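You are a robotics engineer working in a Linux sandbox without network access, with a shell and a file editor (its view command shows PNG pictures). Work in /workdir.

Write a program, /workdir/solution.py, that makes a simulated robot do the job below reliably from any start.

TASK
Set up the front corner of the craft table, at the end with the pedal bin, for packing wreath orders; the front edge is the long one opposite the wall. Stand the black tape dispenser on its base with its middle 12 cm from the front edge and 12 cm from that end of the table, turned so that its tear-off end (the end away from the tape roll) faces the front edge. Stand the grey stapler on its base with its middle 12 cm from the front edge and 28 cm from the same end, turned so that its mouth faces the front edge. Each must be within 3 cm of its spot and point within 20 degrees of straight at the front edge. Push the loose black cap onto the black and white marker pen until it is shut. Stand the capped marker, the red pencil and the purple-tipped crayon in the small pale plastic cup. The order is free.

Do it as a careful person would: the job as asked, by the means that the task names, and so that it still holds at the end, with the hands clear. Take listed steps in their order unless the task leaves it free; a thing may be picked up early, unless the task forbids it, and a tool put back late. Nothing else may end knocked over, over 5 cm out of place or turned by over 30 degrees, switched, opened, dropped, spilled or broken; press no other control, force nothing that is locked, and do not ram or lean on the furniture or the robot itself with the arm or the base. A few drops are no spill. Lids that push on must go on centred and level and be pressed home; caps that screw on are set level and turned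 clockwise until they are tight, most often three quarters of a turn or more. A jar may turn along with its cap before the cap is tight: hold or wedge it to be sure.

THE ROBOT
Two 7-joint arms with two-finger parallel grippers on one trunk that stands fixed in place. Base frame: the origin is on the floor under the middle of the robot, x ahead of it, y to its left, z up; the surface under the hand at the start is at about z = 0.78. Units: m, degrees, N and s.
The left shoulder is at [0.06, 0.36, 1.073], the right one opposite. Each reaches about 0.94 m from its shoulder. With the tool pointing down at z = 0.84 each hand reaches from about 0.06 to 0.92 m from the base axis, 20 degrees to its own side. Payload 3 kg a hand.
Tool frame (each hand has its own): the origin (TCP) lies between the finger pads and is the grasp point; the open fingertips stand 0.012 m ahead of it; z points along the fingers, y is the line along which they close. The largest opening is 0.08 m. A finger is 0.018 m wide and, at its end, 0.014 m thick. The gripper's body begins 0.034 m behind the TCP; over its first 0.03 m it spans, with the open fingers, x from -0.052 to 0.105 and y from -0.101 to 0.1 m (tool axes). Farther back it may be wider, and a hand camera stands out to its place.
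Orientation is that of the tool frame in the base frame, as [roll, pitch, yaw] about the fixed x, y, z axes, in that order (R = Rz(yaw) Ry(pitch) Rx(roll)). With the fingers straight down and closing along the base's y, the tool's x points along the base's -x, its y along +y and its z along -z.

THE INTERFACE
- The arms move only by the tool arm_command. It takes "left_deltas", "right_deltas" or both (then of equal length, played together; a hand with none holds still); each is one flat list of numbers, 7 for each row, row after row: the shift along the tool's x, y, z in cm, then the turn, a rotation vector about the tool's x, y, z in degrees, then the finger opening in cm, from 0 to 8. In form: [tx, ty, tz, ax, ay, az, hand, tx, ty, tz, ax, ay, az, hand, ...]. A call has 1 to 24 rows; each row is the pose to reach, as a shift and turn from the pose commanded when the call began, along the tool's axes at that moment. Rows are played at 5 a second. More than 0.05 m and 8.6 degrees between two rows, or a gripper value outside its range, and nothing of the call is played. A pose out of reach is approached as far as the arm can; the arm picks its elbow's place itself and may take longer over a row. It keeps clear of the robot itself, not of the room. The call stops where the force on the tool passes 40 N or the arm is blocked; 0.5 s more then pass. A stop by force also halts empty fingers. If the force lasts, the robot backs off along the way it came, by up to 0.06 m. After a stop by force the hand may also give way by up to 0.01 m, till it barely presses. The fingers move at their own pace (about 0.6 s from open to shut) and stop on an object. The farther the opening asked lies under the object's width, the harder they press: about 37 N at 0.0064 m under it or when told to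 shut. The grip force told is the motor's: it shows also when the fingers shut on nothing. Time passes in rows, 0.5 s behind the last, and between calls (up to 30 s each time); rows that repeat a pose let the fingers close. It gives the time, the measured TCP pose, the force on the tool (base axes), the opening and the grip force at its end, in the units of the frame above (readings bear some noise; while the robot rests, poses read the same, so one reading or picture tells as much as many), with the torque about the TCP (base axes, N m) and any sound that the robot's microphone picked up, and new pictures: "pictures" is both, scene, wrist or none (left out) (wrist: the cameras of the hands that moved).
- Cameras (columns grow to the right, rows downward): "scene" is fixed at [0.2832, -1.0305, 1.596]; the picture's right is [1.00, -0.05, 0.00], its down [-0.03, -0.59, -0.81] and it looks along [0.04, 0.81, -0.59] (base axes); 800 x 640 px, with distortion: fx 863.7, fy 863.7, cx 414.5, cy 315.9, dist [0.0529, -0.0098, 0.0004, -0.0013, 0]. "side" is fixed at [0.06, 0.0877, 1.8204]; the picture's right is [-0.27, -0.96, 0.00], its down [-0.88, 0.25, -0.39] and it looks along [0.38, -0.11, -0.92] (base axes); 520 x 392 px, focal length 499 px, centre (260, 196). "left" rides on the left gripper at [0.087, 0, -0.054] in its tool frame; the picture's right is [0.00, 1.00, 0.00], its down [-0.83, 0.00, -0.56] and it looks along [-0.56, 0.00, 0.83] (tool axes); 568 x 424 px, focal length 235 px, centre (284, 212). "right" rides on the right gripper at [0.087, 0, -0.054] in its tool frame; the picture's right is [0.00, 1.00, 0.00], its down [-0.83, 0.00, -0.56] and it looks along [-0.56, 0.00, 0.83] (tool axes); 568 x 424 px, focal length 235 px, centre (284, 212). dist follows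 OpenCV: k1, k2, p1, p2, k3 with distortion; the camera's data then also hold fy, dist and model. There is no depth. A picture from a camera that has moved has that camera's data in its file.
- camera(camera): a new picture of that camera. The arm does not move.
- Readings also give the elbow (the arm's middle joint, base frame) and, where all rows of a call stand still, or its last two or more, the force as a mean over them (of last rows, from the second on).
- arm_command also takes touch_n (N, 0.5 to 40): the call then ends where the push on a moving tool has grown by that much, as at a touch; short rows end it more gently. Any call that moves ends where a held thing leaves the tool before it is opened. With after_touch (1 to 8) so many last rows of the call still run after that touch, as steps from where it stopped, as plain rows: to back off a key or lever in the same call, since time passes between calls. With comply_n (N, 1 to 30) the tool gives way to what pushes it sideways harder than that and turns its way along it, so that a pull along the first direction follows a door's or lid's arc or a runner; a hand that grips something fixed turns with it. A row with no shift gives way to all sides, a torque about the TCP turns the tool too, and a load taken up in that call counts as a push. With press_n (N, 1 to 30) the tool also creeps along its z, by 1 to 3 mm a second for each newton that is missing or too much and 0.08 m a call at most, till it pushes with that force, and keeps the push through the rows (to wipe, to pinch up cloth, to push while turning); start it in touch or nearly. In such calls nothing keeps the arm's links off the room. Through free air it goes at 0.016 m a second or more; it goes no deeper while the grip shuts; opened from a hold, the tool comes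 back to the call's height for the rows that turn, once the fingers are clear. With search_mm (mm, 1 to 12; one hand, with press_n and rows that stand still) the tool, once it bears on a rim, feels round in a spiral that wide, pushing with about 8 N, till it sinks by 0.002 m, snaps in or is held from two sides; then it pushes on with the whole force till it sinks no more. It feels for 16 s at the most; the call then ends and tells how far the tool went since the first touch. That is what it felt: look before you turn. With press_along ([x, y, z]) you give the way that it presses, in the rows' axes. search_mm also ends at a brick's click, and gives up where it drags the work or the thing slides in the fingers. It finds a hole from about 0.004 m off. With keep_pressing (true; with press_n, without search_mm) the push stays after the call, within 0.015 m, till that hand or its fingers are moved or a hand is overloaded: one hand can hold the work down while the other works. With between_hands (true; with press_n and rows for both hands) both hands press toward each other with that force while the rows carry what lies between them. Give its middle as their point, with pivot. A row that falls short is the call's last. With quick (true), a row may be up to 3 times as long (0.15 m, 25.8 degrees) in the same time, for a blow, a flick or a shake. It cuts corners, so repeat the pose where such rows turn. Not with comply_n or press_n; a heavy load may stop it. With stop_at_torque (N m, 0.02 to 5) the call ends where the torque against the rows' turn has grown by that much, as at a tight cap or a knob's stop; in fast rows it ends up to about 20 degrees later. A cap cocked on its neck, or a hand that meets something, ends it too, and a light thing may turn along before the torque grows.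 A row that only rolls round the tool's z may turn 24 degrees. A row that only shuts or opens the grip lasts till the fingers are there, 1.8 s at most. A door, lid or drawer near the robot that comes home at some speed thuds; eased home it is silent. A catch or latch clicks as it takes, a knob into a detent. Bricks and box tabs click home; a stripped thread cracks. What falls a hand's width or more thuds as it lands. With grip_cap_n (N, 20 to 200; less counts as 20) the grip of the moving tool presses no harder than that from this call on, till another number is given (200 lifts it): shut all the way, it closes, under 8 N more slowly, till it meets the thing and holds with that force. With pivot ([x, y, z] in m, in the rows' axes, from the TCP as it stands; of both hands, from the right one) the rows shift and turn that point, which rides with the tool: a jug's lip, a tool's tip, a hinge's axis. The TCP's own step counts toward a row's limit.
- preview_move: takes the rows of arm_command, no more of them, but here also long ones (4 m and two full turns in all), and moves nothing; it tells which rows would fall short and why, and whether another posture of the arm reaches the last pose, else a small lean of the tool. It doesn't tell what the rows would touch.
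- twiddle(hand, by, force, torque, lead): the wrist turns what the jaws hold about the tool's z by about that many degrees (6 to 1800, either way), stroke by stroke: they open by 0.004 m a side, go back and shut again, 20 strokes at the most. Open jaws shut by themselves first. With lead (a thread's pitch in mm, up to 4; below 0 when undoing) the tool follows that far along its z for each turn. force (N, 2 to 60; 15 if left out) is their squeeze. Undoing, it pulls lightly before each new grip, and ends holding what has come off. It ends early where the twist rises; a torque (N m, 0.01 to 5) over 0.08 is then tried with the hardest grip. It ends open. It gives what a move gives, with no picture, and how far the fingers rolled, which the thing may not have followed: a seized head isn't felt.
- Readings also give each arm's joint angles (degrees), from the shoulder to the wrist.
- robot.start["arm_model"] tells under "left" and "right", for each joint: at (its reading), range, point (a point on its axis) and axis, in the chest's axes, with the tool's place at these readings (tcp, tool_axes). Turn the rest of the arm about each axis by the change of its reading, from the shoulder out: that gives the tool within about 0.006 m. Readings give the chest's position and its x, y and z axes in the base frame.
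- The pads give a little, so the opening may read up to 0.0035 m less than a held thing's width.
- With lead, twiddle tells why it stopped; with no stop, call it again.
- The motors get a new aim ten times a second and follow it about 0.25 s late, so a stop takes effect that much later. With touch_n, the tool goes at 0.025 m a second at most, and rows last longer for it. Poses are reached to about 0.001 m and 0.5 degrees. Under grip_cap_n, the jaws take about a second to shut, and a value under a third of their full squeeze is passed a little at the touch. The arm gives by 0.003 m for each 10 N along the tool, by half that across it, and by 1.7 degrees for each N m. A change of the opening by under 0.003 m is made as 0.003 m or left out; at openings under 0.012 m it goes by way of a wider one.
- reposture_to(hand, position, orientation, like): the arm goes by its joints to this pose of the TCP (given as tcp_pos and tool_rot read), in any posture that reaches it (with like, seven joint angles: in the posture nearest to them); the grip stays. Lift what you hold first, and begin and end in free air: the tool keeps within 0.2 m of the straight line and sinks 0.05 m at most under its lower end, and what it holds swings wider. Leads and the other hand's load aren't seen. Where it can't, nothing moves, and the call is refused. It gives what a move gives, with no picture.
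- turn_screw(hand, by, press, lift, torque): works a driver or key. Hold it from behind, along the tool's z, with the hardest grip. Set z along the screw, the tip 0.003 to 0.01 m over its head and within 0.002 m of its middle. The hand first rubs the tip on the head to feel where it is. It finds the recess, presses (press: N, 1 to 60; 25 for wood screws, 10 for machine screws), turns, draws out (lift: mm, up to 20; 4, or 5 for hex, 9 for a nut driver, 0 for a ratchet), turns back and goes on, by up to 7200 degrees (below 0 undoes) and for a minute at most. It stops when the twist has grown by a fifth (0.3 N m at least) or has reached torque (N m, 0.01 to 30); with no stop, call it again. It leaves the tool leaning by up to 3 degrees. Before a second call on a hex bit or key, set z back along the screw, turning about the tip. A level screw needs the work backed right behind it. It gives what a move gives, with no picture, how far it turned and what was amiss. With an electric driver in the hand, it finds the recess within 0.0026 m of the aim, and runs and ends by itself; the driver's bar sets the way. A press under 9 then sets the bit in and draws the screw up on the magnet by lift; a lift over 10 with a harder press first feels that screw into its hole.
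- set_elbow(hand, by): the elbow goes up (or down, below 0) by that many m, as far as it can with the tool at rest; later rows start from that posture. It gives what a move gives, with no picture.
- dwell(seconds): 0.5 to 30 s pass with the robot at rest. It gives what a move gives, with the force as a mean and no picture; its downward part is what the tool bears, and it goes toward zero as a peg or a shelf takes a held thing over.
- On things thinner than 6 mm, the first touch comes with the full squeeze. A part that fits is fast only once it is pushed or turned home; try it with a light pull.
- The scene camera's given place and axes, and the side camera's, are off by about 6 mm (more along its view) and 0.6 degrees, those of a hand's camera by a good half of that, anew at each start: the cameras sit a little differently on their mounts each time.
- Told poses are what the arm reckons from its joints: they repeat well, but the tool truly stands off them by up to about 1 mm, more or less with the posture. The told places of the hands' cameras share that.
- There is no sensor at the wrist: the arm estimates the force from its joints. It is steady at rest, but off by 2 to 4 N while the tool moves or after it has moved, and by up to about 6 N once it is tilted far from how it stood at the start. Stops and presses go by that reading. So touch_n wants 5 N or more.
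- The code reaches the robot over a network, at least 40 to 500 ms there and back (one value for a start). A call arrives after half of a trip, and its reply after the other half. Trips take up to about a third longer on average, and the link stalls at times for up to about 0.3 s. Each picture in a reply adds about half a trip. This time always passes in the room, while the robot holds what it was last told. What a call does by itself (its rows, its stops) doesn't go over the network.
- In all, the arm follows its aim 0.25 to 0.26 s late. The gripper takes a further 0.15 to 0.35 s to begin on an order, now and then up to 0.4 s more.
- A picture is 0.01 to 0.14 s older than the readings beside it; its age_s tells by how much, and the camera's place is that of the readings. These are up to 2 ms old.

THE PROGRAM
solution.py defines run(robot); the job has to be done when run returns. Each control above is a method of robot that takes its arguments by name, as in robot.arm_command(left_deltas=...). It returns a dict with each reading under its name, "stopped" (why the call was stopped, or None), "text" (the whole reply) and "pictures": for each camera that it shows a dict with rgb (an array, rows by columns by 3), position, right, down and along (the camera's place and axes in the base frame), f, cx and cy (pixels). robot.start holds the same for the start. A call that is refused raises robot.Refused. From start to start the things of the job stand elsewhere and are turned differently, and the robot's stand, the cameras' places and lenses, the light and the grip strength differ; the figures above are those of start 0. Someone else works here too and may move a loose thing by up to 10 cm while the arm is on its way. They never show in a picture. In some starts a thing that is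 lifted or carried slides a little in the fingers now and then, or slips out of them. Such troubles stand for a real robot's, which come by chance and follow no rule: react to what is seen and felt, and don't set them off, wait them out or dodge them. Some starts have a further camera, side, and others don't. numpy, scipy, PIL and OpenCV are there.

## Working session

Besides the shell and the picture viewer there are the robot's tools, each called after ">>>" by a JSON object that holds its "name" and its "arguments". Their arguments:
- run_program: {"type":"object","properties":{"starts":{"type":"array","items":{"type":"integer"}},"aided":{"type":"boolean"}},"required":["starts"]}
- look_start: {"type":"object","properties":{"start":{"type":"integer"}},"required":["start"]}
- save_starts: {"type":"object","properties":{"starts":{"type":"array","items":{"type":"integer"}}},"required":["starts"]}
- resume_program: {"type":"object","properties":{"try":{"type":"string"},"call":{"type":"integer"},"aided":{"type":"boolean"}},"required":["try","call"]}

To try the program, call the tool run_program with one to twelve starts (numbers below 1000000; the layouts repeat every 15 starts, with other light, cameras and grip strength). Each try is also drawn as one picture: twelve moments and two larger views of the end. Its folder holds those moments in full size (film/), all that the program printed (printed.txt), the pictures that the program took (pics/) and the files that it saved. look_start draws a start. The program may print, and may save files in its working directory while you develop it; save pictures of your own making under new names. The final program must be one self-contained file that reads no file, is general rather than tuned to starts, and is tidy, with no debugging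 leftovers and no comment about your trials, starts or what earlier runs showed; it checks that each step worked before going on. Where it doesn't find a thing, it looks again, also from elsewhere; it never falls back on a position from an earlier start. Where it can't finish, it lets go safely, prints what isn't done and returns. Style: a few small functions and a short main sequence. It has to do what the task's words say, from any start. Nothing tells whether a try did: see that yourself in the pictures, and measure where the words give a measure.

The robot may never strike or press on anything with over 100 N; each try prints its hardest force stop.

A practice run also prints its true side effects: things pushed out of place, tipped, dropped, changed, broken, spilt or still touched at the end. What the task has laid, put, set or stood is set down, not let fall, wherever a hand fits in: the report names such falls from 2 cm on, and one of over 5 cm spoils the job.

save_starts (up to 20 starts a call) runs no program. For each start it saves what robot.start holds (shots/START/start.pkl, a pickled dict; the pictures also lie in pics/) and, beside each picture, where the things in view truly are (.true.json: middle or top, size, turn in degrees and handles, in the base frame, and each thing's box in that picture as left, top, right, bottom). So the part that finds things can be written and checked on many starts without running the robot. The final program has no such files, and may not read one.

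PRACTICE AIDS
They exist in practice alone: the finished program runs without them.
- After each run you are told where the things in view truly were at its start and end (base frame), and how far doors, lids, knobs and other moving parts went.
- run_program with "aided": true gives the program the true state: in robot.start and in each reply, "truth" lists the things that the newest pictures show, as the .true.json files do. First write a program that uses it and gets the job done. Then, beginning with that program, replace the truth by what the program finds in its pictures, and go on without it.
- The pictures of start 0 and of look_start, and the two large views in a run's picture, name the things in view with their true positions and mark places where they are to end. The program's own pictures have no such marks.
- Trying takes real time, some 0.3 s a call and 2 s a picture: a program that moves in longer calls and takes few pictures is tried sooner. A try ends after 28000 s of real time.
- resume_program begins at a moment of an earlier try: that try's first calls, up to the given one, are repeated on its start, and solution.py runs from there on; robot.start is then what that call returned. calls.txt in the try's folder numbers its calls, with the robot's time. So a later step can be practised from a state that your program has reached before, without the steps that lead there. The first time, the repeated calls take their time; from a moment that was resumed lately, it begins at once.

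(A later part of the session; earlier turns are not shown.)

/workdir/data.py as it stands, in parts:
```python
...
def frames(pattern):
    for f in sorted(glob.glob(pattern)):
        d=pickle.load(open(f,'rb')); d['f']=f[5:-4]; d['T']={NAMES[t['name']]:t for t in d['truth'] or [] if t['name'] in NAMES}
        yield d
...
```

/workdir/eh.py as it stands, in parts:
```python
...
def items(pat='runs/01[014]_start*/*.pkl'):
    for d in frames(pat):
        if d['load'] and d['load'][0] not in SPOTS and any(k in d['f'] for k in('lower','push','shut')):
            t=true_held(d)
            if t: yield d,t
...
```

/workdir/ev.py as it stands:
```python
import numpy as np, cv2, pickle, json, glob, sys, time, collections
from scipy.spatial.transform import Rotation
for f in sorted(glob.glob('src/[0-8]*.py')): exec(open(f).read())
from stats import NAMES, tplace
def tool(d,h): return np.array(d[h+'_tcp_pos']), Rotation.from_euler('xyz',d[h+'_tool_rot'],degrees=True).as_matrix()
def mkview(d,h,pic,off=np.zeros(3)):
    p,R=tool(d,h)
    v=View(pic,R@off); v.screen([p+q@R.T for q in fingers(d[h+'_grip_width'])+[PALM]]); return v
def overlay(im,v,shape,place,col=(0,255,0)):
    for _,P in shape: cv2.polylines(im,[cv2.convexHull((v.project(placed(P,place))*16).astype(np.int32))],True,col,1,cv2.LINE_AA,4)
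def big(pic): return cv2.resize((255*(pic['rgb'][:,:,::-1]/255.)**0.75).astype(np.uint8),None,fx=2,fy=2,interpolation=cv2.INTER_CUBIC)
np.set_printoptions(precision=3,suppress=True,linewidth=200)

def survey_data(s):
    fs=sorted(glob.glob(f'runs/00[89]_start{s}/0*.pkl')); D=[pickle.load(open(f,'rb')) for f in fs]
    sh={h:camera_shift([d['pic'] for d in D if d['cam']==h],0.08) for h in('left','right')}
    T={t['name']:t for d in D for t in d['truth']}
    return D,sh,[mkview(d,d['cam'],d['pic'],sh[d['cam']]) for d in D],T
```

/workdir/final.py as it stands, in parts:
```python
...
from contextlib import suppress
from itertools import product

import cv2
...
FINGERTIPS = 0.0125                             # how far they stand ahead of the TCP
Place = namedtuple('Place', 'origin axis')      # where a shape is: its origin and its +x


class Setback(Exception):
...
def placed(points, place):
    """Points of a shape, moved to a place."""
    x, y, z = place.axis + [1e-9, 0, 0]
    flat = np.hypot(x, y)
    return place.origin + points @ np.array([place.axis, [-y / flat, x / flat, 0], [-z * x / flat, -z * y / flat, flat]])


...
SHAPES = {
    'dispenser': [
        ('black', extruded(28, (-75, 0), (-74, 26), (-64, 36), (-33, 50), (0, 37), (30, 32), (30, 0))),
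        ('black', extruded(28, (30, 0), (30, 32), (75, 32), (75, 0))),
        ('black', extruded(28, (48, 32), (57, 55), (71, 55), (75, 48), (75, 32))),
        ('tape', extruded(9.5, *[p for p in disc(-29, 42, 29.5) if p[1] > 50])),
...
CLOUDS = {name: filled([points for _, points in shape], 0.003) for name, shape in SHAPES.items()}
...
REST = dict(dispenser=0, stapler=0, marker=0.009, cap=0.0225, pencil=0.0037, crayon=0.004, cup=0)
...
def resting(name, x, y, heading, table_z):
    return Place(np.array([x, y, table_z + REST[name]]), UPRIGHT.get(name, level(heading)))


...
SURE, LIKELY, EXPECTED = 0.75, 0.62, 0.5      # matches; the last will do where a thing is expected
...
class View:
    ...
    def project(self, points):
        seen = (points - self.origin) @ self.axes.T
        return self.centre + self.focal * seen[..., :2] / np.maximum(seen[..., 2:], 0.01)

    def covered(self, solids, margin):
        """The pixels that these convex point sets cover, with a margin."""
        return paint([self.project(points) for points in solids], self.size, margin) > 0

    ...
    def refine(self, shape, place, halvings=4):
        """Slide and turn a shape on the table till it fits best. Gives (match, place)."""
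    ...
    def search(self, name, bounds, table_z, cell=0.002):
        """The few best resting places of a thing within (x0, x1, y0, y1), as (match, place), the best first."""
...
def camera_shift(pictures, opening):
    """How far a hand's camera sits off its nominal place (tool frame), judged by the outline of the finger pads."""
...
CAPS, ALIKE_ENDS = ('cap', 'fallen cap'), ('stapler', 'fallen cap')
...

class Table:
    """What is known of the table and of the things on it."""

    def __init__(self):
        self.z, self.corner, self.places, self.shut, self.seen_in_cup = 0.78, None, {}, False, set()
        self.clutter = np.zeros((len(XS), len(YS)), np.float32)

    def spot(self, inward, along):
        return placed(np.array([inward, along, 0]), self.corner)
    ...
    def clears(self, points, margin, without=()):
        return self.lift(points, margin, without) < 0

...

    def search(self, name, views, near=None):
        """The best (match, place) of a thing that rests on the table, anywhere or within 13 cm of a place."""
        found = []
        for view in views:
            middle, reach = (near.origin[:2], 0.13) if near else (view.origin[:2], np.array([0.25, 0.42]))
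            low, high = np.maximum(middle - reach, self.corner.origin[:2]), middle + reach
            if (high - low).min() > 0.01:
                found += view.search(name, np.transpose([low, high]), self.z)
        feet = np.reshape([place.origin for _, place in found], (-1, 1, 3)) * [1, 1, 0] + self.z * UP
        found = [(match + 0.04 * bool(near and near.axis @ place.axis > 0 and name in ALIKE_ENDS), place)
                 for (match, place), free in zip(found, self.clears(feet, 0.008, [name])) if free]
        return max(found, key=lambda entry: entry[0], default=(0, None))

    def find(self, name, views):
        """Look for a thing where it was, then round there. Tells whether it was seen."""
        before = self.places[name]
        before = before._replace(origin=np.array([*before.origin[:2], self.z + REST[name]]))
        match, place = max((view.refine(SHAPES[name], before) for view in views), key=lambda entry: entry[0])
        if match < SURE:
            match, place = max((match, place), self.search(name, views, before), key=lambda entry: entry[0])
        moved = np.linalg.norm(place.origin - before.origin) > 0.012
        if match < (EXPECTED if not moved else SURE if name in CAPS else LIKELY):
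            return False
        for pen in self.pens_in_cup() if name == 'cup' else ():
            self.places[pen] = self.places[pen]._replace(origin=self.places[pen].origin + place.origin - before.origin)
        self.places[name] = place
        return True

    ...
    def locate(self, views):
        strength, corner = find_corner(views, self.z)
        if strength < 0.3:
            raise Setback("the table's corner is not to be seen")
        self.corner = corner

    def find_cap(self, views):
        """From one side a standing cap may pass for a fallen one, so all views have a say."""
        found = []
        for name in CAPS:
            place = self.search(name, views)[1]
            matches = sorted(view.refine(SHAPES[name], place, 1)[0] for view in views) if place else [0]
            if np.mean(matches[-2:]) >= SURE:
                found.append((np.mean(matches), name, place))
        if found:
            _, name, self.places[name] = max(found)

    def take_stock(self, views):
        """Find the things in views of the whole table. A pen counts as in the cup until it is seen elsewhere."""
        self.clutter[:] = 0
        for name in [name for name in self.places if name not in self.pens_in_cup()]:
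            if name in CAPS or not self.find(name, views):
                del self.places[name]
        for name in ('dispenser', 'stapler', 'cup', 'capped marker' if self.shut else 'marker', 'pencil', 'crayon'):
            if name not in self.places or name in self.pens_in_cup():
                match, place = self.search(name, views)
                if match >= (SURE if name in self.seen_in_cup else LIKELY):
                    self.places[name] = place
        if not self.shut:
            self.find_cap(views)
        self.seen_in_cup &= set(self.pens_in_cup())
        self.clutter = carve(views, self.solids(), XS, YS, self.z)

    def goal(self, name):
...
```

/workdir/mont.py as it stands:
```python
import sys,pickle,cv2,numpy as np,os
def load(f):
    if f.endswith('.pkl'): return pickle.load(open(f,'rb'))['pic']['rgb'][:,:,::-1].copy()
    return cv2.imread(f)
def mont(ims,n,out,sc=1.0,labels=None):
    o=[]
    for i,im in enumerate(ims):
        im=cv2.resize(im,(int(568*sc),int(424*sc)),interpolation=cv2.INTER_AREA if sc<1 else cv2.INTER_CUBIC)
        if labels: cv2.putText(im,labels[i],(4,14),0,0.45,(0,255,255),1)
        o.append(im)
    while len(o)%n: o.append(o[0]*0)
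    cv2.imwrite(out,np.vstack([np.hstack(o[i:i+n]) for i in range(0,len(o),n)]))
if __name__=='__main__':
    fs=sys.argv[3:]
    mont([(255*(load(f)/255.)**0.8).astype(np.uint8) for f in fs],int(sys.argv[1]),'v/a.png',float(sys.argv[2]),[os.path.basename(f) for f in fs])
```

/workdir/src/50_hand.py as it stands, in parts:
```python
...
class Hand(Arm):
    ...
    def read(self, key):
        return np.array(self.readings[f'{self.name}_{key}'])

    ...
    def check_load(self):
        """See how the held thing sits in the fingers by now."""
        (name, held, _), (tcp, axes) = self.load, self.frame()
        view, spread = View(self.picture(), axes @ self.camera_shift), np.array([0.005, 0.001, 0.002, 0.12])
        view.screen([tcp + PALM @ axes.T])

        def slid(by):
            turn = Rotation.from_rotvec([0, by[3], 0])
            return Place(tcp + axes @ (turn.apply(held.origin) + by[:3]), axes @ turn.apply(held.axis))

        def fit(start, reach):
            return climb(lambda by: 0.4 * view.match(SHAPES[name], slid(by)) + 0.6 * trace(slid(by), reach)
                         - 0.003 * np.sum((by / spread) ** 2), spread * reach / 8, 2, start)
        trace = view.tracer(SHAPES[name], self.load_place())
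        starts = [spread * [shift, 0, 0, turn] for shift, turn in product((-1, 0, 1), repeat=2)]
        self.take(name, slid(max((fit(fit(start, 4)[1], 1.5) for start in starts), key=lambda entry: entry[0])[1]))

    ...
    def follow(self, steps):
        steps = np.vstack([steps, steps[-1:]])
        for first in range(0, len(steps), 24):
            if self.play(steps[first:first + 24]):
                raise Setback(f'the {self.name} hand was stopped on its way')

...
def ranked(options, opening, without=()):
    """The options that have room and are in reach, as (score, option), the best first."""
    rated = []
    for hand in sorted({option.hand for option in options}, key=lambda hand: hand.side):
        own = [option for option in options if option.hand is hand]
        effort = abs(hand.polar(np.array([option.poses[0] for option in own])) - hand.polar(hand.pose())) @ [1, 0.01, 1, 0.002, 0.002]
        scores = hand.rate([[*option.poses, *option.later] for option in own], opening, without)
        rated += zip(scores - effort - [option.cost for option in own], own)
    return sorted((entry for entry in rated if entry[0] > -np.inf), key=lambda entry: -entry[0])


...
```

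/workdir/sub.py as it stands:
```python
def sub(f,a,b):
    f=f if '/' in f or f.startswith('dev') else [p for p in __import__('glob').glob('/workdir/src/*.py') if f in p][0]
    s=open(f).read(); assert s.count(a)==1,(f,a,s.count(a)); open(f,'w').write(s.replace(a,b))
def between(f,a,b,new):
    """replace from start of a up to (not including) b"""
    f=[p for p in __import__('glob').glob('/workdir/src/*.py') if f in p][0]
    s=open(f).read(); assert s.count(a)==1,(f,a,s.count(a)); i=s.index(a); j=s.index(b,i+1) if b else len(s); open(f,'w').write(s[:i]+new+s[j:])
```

View /workdir/v/a.png

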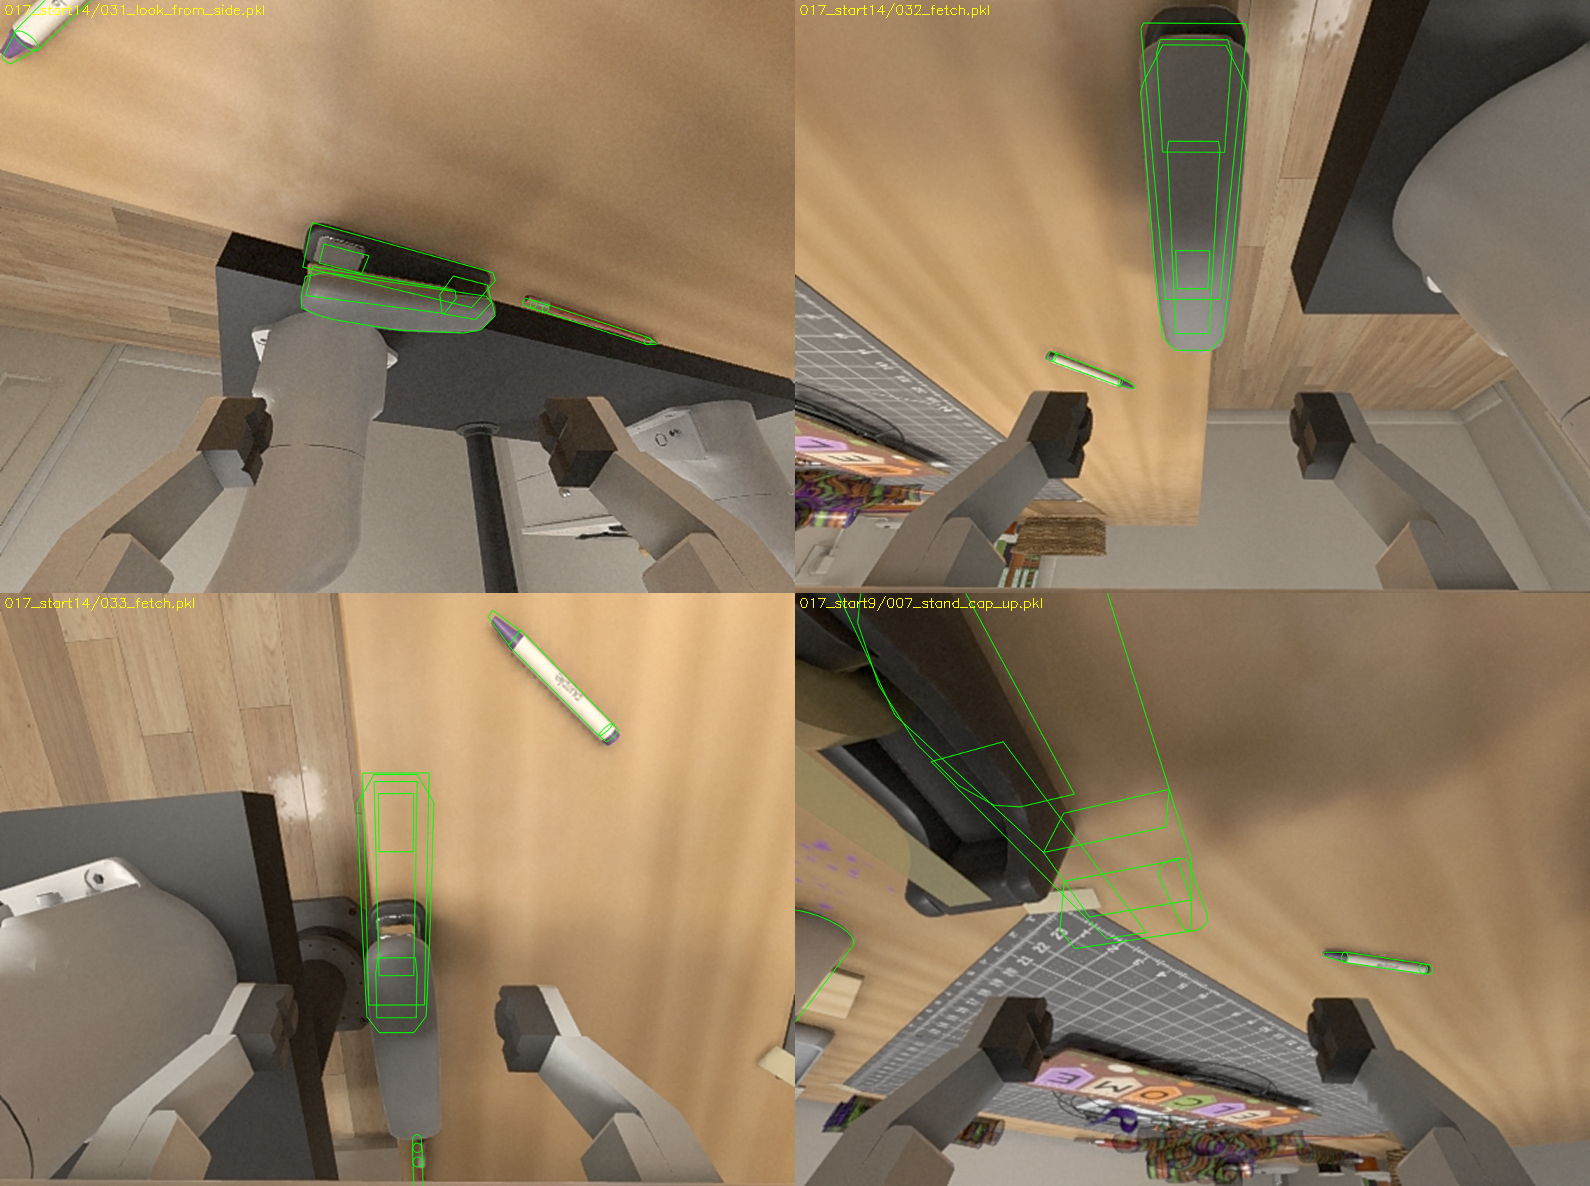

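```bash
cd /workdir && cat > /tmp/ed.py <<'EOF'
import sys; sys.path.insert(0,'/workdir')
from sub import *
between('40_', "    def search(self, name, views, near=None):", "        moved = np.linalg.norm(place.origin - before.origin) > 0.012", '''    def search(self, name, views, near=None):
        """The best (match, place) of a thing that rests on the table, anywhere or within 13 cm of a place."""
        found = []
        for view in views:
            middle, reach = (near.origin[:2], 0.13) if near else (view.origin[:2], np.array([0.25, 0.42]))
            low, high = np.maximum(middle - reach, self.corner.origin[:2]), middle + reach
            if (high - low).min() > 0.01:
                found += view.search(name, np.transpose([low, high]), self.z)
        places = [place for _, place in sorted(found, key=first, reverse=True)]
        free = self.clears(np.reshape([[*place.origin[:2], self.z] for place in places], (-1, 1, 3)), 0.008, [name])
        found = [(agreement(name, place, views) + 0.04 * bool(near and near.axis @ place.axis > 0 and name in ALIKE_ENDS), place)
                 for place in list(compress(places, free))[:8]]
        return max(found, key=first, default=(0, None))

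    def find(self, name, views):
        """Look for a thing where it was, then round there. Tells whether it was seen."""
        before = self.places[name]
        before = before._replace(origin=np.array([*before.origin[:2], self.z + REST[name]]))
        match, place = max((view.refine(SHAPES[name], before) for view in views), key=first)
        if match < SURE:
            elsewhere = self.search(name, views, before)
            if elsewhere[0] > match + 0.12:
                match, place = elsewhere
''')
sub('40_', "class Table:", '''def agreement(name, place, views):
    """How well a thing matches at about this place in two of the three nearest views."""
    nearest = sorted(views, key=lambda view: np.linalg.norm(view.origin - place.origin))[:3]
    fits = [view.refine(SHAPES[name], place, 1) for view in nearest]
    return np.mean(sorted(match * (np.linalg.norm(at.origin - place.origin) < 0.015) for match, at in fits)[-2:])


class Table:''')
between('40_', "    def find_cap(self", "    def take_stock(self", '')
sub('40_', """        if not self.shut:
            self.find_cap(views)
""", """        if not self.shut:
            (match, place), name = max(((self.search(name, views), name) for name in CAPS), key=lambda entry: entry[0][0])
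            if match >= SURE:
                self.places[name] = place
""")
sub('00_', "from itertools import product\n", "from itertools import compress, product\nfrom operator import itemgetter\n")
sub('00_', "Place = namedtuple('Place', 'origin axis')      # where a shape is: its origin and its +x\n", "Place = namedtuple('Place', 'origin axis')      # where a shape is: its origin and its +x\nfirst = itemgetter(0)\n")
import re,glob
for f in glob.glob('/workdir/src/*.py'):
    s=open(f).read(); s=s.replace("key=lambda entry: entry[0])","key=first)").replace("key=lambda entry: -entry[0])","key=first, reverse=True)")
    s=s.replace("for first in range(0, len(steps), 24)","for row in range(0, len(steps), 24)").replace("steps[first:first + 24]","steps[row:row + 24]")
    open(f,'w').write(s)
EOF
python3 /tmp/ed.py; grep -n "first" src/*.py | grep -v '"""' | grep -v "key=first" | cut -c1-150
cat > es3.py <<'EOF'
# agreement of true and false candidates in overviews: python3 es3.py parity
from data import *
def sets():
    for s in range(15):
        D=[pickle.load(open(f,'rb')) for f in sorted(glob.glob(f'runs/00[89]_start{s}/0*.pkl'))]
        for d in D: d['T']={NAMES[t['name']]:t for t in d['truth'] if t['name'] in NAMES}
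        yield f'L{s}',D
    for r in sorted(glob.glob('runs/01[6-9]_start*')):
        D=list(frames(r+'/*_overview.pkl'))
        for k in sorted({0,len(D)//6-1}):
            if len(D)>=6 and D[6*k]['T']: yield r[5:]+f'.{k}',D[6*k:6*k+6]
for i,(tag,D) in enumerate(sets()):
    if i%2!=int(sys.argv[1]): continue
    sh={h:camera_shift([d['pic'] for d in D if d['cam']==h],0.08) for h in('left','right')}
    V=[mkview(d,d['cam'],d['pic'],sh[d['cam']]) for d in D]; T={n:t for d in D for n,t in d['T'].items()}
    t=Table(); t.locate(V); t.shut='cap' in T and T['cap']['centre'][2]>.83; t.take_stock(V); t.clutter[:]=0; out=[]
    for name in ('dispenser','stapler','cup','capped marker' if t.shut else 'marker','pencil','crayon')+(() if t.shut else CAPS):
        tr=T.get(name.split()[-1]); on=tr and tr['centre'][2]<.82 and name!='fallen cap'
        found=[]
        for v in V:
            low,high=np.maximum(v.origin[:2]-[.25,.42],t.corner.origin[:2]),v.origin[:2]+[.25,.42]
            found+=v.search(name,np.transpose([low,high]),.78)
        found.sort(key=first,reverse=True); good=[0]; bad=[0]
        for m,p in found:
            if not t.clears(np.array([[*p.origin[:2],.78]]),.008,[name,*(CAPS if name in CAPS else ())]): continue
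            e=np.linalg.norm((p.origin-tr['centre'])[:2]) if on else 9
            L=good if e<.012 else bad if e>.03 else None
            if L is not None and len(L)<6: L.append(agreement(name,p,V))
        out.append(f"{name[:4]} {max(good)*100:2.0f}/{max(bad)*100:2.0f}"+('' if (name in t.places)==bool(on) else '!'))
    print(tag.ljust(14),' '.join(out),flush=True)
EOF
export OMP_NUM_THREADS=1; (for k in 0 1; do timeout 570 python3 es3.py $k > /tmp/$k.txt 2>&1 & done; wait); cat /tmp/0.txt /tmp/1.txt
```

```text
src/00_head.py:18:first = itemgetter(0)
src/60_steps.py:81:# (place along the thing, turn of the tool against it), the preferred ones first.
L0             disp 85/41 stap 74/50 cup 81/50 mark 71/49 penc 80/36 cray 78/42 cap 86/68 fall  0/72
L2             disp 80/40 stap 71/50 cup 84/43 mark 76/48 penc 78/45 cray 78/45 cap 82/ 0 fall  0/66
L4             disp 79/43 stap 75/54 cup 83/54 mark 81/50 penc 64/46 cray 78/44 cap 83/67 fall  0/70
L6             disp 85/45 stap 69/50 cup 81/55 mark 74/49 penc 76/48 cray 71/44 cap 86/67 fall  0/71
L8             disp 81/44 stap 81/53 cup 80/53 mark 77/50 penc 60/42! cray 78/46 cap 84/64 fall  0/71
L10            disp 83/44 stap 67/49 cup 82/54 mark 76/51 penc 67/34 cray 77/47 cap 87/32 fall  0/73
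L12            disp 83/35 stap 78/42 cup 81/52 mark 78/50 penc 74/48 cray 74/38 cap 85/26 fall  0/83
L14            disp 79/41 stap 57/49! cup 81/56 mark 76/49 penc 54/43! cray 81/44 cap 85/65 fall  0/70
016_start10.1  disp 80/41 stap 73/49 cup 68/53 capp  0/39 penc  0/34 cray  0/44
016_start11.2  disp 75/44 stap 75/51 cup 66/55 capp  0/39 penc  0/33 cray  0/44
016_start12.5  disp 82/35 stap 70/47 cup 64/54 capp  0/39 penc  0/44 cray  0/40
016_start3.5   disp 75/40 stap 78/50 cup 66/54 capp  0/43 penc  0/41 cray  0/43
016_start9.0   disp 84/ 0 stap 68/51 cup 78/52 mark 78/51 penc 77/31 cray 76/45 cap 86/32 fall  0/72
017_start13.0  disp 83/41 stap 74/49 cup 81/53 mark 80/50 penc 75/45 cray 77/46 cap 79/ 0 fall  0/65
017_start14.0  disp 79/41 stap  0/49! cup 81/56 mark 77/50 penc 54/43! cray 81/42 cap 85/ 6 fall  0/69
L1             disp 80/45 stap 79/52 cup 80/54 mark 76/49 penc 62/46! cray 78/46 cap 87/68 fall  0/70
L3             disp 82/41 stap 82/46 cup 81/55 mark 75/50 penc 71/46 cray 76/43 cap 85/12 fall  0/69
L5             disp 79/41 stap 74/51 cup 79/53 mark 75/61 penc 36/43! cray 77/44 cap 84/68 fall  0/72
L7             disp 80/40 stap 80/51 cup 81/53 mark 76/50 penc 76/47 cray 72/43 cap 87/ 0 fall  0/69
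L9             disp 84/ 0 stap 68/51 cup 78/52 mark 78/51 penc 78/32 cray 76/45 cap 86/33 fall  0/73
L11            disp 83/48 stap 71/49 cup 76/42 mark 78/51 penc 79/32 cray 75/42 cap 88/50 fall  0/73
L13            disp 83/41 stap 74/49 cup 80/53 mark 79/51 penc 75/20 cray 77/46 cap 81/ 0 fall  0/65
016_start10.0  disp 82/42 stap 68/50 cup 82/48 mark 76/50 penc 67/38 cray 77/48 cap 87/62 fall  0/73
016_start11.0  disp 82/40 stap 71/51 cup 76/44 mark 78/51 penc 78/34 cray 76/41 cap 88/31 fall  0/73
016_start12.0  disp 82/33 stap 77/42 cup 80/51 mark 77/50 penc 75/47 cray 74/38 cap 85/19 fall  0/83
016_start3.0   disp 82/41 stap 82/46 cup 80/54 mark 75/50 penc 71/44 cray 76/43 cap 84/12 fall  0/67
016_start7.0   disp 80/41 stap 80/51 cup 81/53 mark 76/50 penc 76/47 cray 73/42 cap 87/66 fall  0/72
016_start9.5   disp 73/44 stap 75/51 cup 70/53 capp  0/43 penc 78/38 cray  0/43
017_start13.1  disp 77/40 stap 78/51 cup 67/53 capp  0/34 penc  0/28 cray  0/43
017_start14.2  disp 71/42 stap 80/53 cup 67/56 capp  0/34 penc  0/42 cray  0/44
```

```bash
cd /workdir && cat > /tmp/pv.py <<'EOF'
import sys; sys.path.insert(0,'/workdir')
from ev import *
from mont import mont
ims=[];lab=[]
for s,name,tn in [(5,'pencil','pencil'),(14,'pencil','pencil'),(14,'stapler','stapler')]:
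    D,sh,V,T=survey_data(s); t=Table(); t.locate(V); c=T[tn]['centre']
    p0=resting(name,c[0],c[1],T[tn]['yaw'],.78); 
    p=max((v.refine(SHAPES[name],Place(p0.origin,w*p0.axis)) for v in V for w in(1,-1)),key=first)[1]
    o=sorted(range(6),key=lambda k:np.linalg.norm(V[k].origin-p.origin))
    print(s,name,c,[(k,round(V[k].match(SHAPES[name],p),2),*[(round(m,2),round(np.linalg.norm(a.origin-p.origin)*1e3)) for m,a in (V[k].refine(SHAPES[name],p,1),V[k].refine(SHAPES[name],p,3))]) for k in o])
    for k in o[:3]:
        im=big(D[k]['pic']); overlay(im,V[k],SHAPES[name],p); ims.append(im); lab.append(f'{s} {k}')
mont(ims,3,'v/a.png',1.1,lab)
EOF
OMP_NUM_THREADS=1 python3 /tmp/pv.py
```

```text
5 pencil [0.22, 0.184, 0.784] [(3, 0.72, (0.72, 0), (0.72, 0)), (4, 0.0, (0.0, 0), (0.0, 0)), (5, 0.0, (0.0, 0), (0.0, 0)), (0, 0.39, (0.4, 8), (0.4, 9)), (1, 0.0, (0.0, 0), (0.0, 0)), (2, 0.0, (0.0, 0), (0.0, 0))]
14 pencil [0.263, 0.138, 0.784] [(3, 0.72, (0.72, 0), (0.72, 1)), (4, 0.0, (0.37, 3), (0.37, 3)), (5, 0.0, (0.0, 0), (0.0, 0)), (0, 0.32, (0.48, 9), (0.49, 8)), (1, 0.0, (0.38, 10), (0.38, 10)), (2, 0.0, (0.0, 0), (0.0, 0))]
14 stapler [0.266, 0.341, 0.796] [(3, 0.69, (0.69, 0), (0.69, 0)), (4, 0.43, (0.44, 2), (0.44, 2)), (5, 0.0, (0.0, 0), (0.0, 0)), (1, 0.0, (0.0, 0), (0.0, 0)), (0, 0.0, (0.0, 0), (0.0, 0)), (2, 0.0, (0.0, 0), (0.0, 0))]
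```

View /workdir/v/a.png

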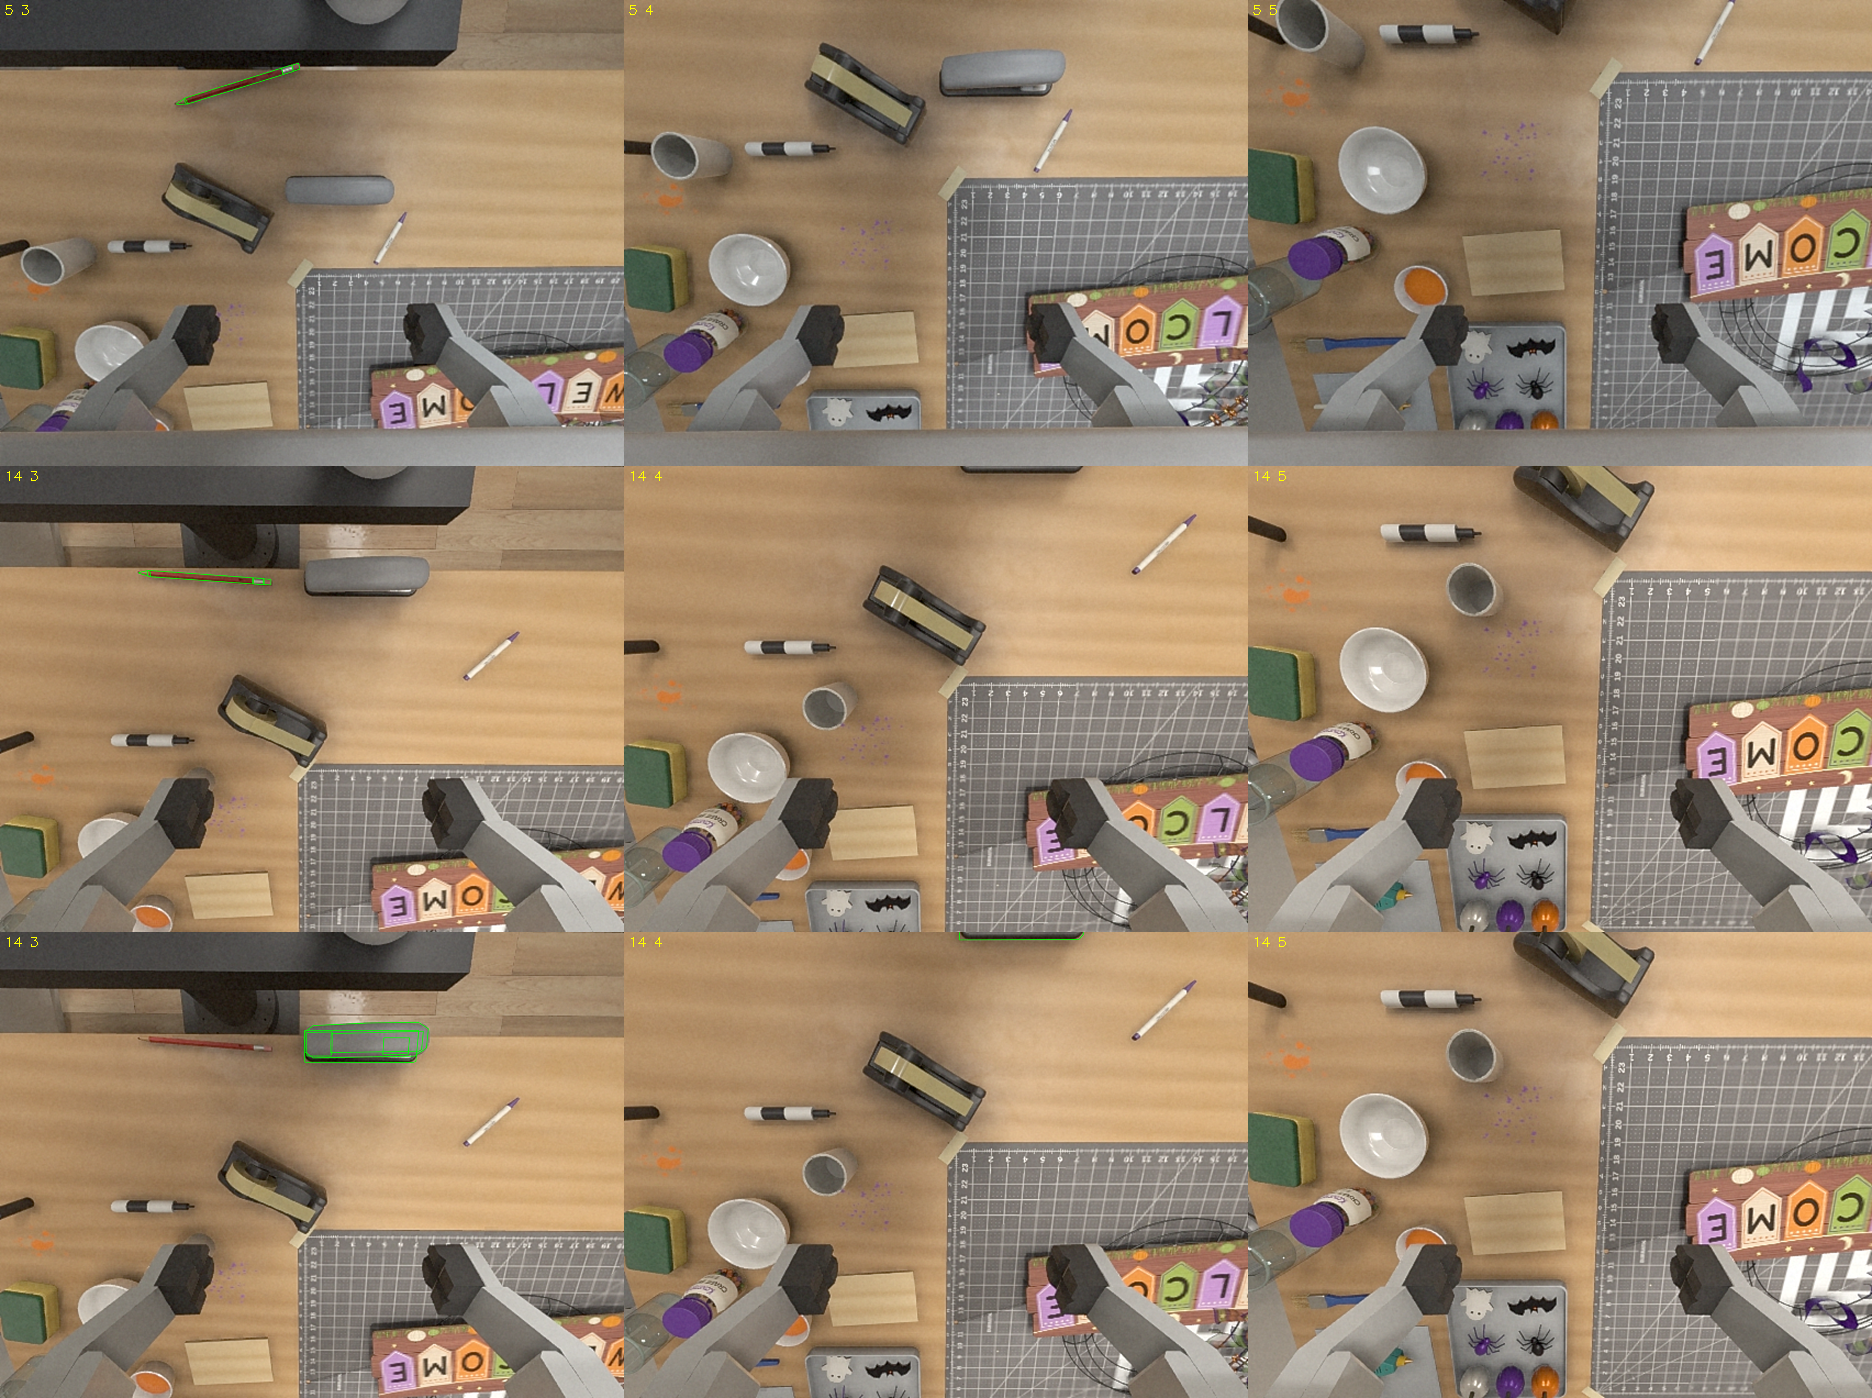

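```bash
cd /workdir && cat > /tmp/ed.py <<'EOF'
import sys; sys.path.insert(0,'/workdir')
from sub import *
between('40_', "def agreement(", "class Table:", '''def agreement(name, place, views):
    """How well a thing matches at about this place in two of the three nearest views that show it."""
    views = sorted(views, key=lambda view: np.linalg.norm(view.origin - place.origin))
    views = [view for view in views if view.shows(placed(CLOUDS[name], place))] or views[:1]
    fits = [view.refine(SHAPES[name], place, 1) for view in views[:3]]
    return np.mean(sorted(match * (np.linalg.norm(at.origin - place.origin) < 0.015) for match, at in fits)[-2:])


''')
sub('20_', "    def covered(self, solids, margin):", '''    def shows(self, points):
        return map_coordinates(self.clear, self.project(points)[:, ::-1].T, order=0).mean() > 230

    def covered(self, solids, margin):''')
sub('40_', """        if not self.shut:
            (match, place), name = max(((self.search(name, views), name) for name in CAPS), key=lambda entry: entry[0][0])
            if match >= SURE:
                self.places[name] = place
""", """        for name in () if self.shut else CAPS:
            match, place = self.search(name, views)
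            if match >= SURE:
                self.places[name] = place
                break
""")
EOF
python3 /tmp/ed.py; sed -i "s/for r in sorted(glob.glob('runs\/01\[6-9\]_start\*')):/for r in sorted(glob.glob('runs\/01[7-9]_start*'))+['runs\/011_start2']:/; s/for k in sorted({0,len(D)\/\/6-1}):/for k in sorted({0,1,len(D)\/\/6-1}):/; s/if len(D)>=6 and/if len(D)>=6*k+6 and/" es3.py; export OMP_NUM_THREADS=1; (for k in 0 1; do timeout 570 python3 es3.py $k > /tmp/$k.txt 2>&1 & done; wait); cat /tmp/0.txt /tmp/1.txt | sort
```

```text
017_start13.0  disp 83/43 stap 74/49 cup 81/53 mark 80/50 penc 75/45 cray 77/46 cap 84/ 0 fall  0/54
017_start13.1  disp 77/40 stap 78/51 cup 67/53 capp  0/34 penc  0/28 cray  0/43
017_start14.0  disp 79/41 stap  0/49! cup 83/56 mark 77/50 penc 72/44 cray 81/44 cap 85/ 6 fall  0/69
017_start14.1  disp 80/41 stap 71/51 cup 77/55 capp  0/45 penc 73/50 cray 81/43
017_start14.2  disp 71/42 stap 80/53 cup 67/56 capp  0/34 penc  0/43 cray  0/48
017_start2.0   disp 80/40 stap 72/50 cup 84/52 mark 74/49 penc 78/49 cray 77/42 cap 84/ 0 fall  0/67
017_start2.1   disp 80/39 stap 70/49 cup 71/53 capp  0/40 penc  0/38 cray  0/41
017_start7.0   disp 80/41 stap 80/51 cup 81/53 mark 76/50 penc 76/47 cray 73/43 cap 87/66 fall  0/72
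017_start7.1   disp 82/40 stap 75/50 cup 70/53 capp  0/39 penc 77/49 cray 75/45
017_start7.5   disp 76/40 stap 78/50 cup 72/53 capp  0/36 penc  0/44 cray 80/42
017_start9.0   disp 84/ 0 stap 68/51 cup 78/53 mark 77/51 penc 77/39 cray 76/46 cap 85/32 fall  0/73
L0             disp 86/41 stap 74/50 cup 81/50 mark 71/49 penc 80/36 cray 78/48 cap 86/68 fall  0/72
L1             disp 80/45 stap 79/52 cup 80/54 mark 76/49 penc 72/50 cray 78/53 cap 87/68 fall  0/70
L10            disp 83/49 stap 67/49 cup 82/54 mark 76/51 penc 78/32 cray 77/46 cap 87/32 fall  0/73
L11            disp 83/48 stap 71/50 cup 79/47 mark 78/51 penc 79/30 cray 75/47 cap 88/30 fall  0/73
L12            disp 83/35 stap 78/46 cup 81/52 mark 80/50 penc 74/48 cray 74/38 cap 85/ 6 fall  0/83
L13            disp 83/41 stap 74/49 cup 81/53 mark 79/51 penc 75/40 cray 77/46 cap 83/ 0 fall  0/57
L14            disp 79/41 stap 69/52 cup 85/56 mark 76/49 penc 71/45 cray 81/44 cap 85/65 fall  0/70
L2             disp 80/40 stap 71/50 cup 84/52 mark 76/50 penc 78/47 cray 78/45 cap 82/ 0 fall  0/66
L3             disp 82/41 stap 82/46 cup 81/55 mark 75/50 penc 71/46 cray 76/43 cap 85/12 fall  0/69
L4             disp 79/43 stap 75/54 cup 83/54 mark 81/50 penc 73/48 cray 78/42 cap 83/67 fall  0/70
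L5             disp 79/41 stap 74/52 cup 79/53 mark 75/61 penc 72/43 cray 77/42 cap 84/68 fall  0/72
L6             disp 87/42 stap 68/50 cup 81/55 mark 74/49 penc 76/48 cray 71/49 cap 86/67 fall  0/ 0
L7             disp 80/40 stap 80/51 cup 81/53 mark 76/50 penc 76/47 cray 72/43 cap 87/ 0 fall  0/69
L8             disp 81/41 stap 81/53 cup 80/53 mark 77/50 penc 77/42 cray 78/53 cap 84/64 fall  0/71
L9             disp 84/ 0 stap 68/51 cup 78/53 mark 78/51 penc 78/38 cray 76/46 cap 86/33 fall  0/73
```

```bash
cd /workdir; cat > /tmp/pv.py <<'EOF'
import sys; sys.path.insert(0,'/workdir')
from data import *
D=list(frames('runs/017_start14/*_overview.pkl'))[:6]
sh={h:camera_shift([d['pic'] for d in D if d['cam']==h],0.08) for h in('left','right')}
V=[mkview(d,d['cam'],d['pic'],sh[d['cam']]) for d in D]
t=Table(); t.locate(V); print(t.corner)
v=V[0]; low,high=np.maximum(v.origin[:2]-[.25,.42],t.corner.origin[:2]),v.origin[:2]+[.25,.42]
for m,p in v.search('stapler',np.transpose([low,high]),.78):
    print(round(m,2),p, [w.shows(placed(CLOUDS['stapler'],p)) for w in V], round(agreement('stapler',p,V),2), v.refine(SHAPES['stapler'],p,1))
t.take_stock(V); print(t.places)
D=list(frames('runs/011_start2/*_overview.pkl')); print(len(D))
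D=D[-6:]; print(D[3]['T'].get('cap'),D[0]['T'].get('cap'))
sh={h:camera_shift([d['pic'] for d in D if d['cam']==h],0.08) for h in('left','right')}
V=[mkview(d,d['cam'],d['pic'],sh[d['cam']]) for d in D]
t=Table(); t.locate(V)
for n in CAPS: print(n,t.search(n,V))
t.take_stock(V); print(t.places)
EOF
OMP_NUM_THREADS=1 python3 /tmp/pv.py | cut -c1-420
```

```text
Place(origin=array([ 0.249, -0.279,  0.78 ]), axis=array([1., 0., 0.]))
0.53 Place(origin=array([0.587, 0.275, 0.78 ]), axis=array([1.   , 0.012, 0.   ])) [np.True_, np.True_, np.True_, np.False_, np.False_, np.False_] 0.49 (0.5273765811080388, Place(origin=array([0.587, 0.275, 0.78 ]), axis=array([1.   , 0.012, 0.   ])))
0.52 Place(origin=array([0.586, 0.275, 0.78 ]), axis=array([-1.   , -0.012,  0.   ])) [np.True_, np.True_, np.True_, np.False_, np.False_, np.False_] 0.26 (0.5234366687557459, Place(origin=array([0.586, 0.275, 0.78 ]), axis=array([-1.   , -0.012,  0.   ])))
0.46 Place(origin=array([0.546, 0.598, 0.78 ]), axis=array([ 0.05 , -0.999,  0.   ])) [np.True_, np.True_, np.False_, np.False_, np.False_, np.False_] 0.48 (0.46015947891085085, Place(origin=array([0.546, 0.598, 0.78 ]), axis=array([ 0.05 , -0.999,  0.   ])))
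0.46 Place(origin=array([0.546, 0.599, 0.78 ]), axis=array([0.062, 0.998, 0.   ])) [np.True_, np.False_, np.False_, np.False_, np.False_, np.False_] 0.46 (0.4582096525606473, Place(origin=array([0.546, 0.599, 0.78 ]), axis=array([0.062, 0.998, 0.   ])))
0.45 Place(origin=array([0.541, 0.592, 0.78 ]), axis=array([-0.062, -0.998,  0.   ])) [np.True_, np.True_, np.False_, np.False_, np.False_, np.False_] 0.22 (0.4451124628836677, Place(origin=array([0.541, 0.592, 0.78 ]), axis=array([-0.062, -0.998,  0.   ])))
0.4 Place(origin=array([0.538, 0.646, 0.78 ]), axis=array([-0.125,  0.992,  0.   ])) [np.True_, np.False_, np.False_, np.False_, np.False_, np.False_] 0.4 (0.4028568294948943, Place(origin=array([0.538, 0.644, 0.78 ]), axis=array([-0.125,  0.992,  0.   ])))
{'dispenser': Place(origin=array([0.45 , 0.221, 0.78 ]), axis=array([0.5  , 0.866, 0.   ])), 'cup': Place(origin=array([0.567, 0.1  , 0.78 ]), axis=array([0., 0., 1.])), 'marker': Place(origin=array([0.489, 0.04 , 0.789]), axis=array([0.012, 1.   , 0.   ])), 'pencil': Place(origin=array([0.26 , 0.138, 0.784]), axis=array([-0.062, -0.998,  0.   ])), 'crayon': Place(origin=array([0.36 , 0.533, 0.784]), axis=array([-0.7
24
{'name': 'marker pen cap', 'centre': [0.493, 0.603, 0.789], 'size': [0.018, 0.018, 0.045], 'yaw': 100.0, 'tilt': 90, 'foot_top_z': [0.778, 0.801]} {'name': 'marker pen cap', 'centre': [0.493, 0.603, 0.789], 'size': [0.018, 0.018, 0.045], 'yaw': 100.0, 'tilt': 90, 'foot_top_z': [0.778, 0.801]}
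cap (np.float64(0.7333788313328982), Place(origin=array([ 0.484, -0.284,  0.802]), axis=array([ 0.,  0., -1.])))
fallen cap (np.float64(0.860818213549289), Place(origin=array([0.494, 0.6  , 0.789]), axis=array([0.991, 0.137, 0.   ])))
{'dispenser': Place(origin=array([ 0.428, -0.262,  0.78 ]), axis=array([-1.   ,  0.012,  0.   ])), 'stapler': Place(origin=array([0.365, 0.239, 0.78 ]), axis=array([0.074, 0.997, 0.   ])), 'cup': Place(origin=array([0.636, 0.009, 0.78 ]), axis=array([0., 0., 1.])), 'marker': Place(origin=array([0.486, 0.017, 0.789]), axis=array([0., 1., 0.])), 'pencil': Place(origin=array([0.352, 0.025, 0.784]), axis=array([-0., -1.,
```

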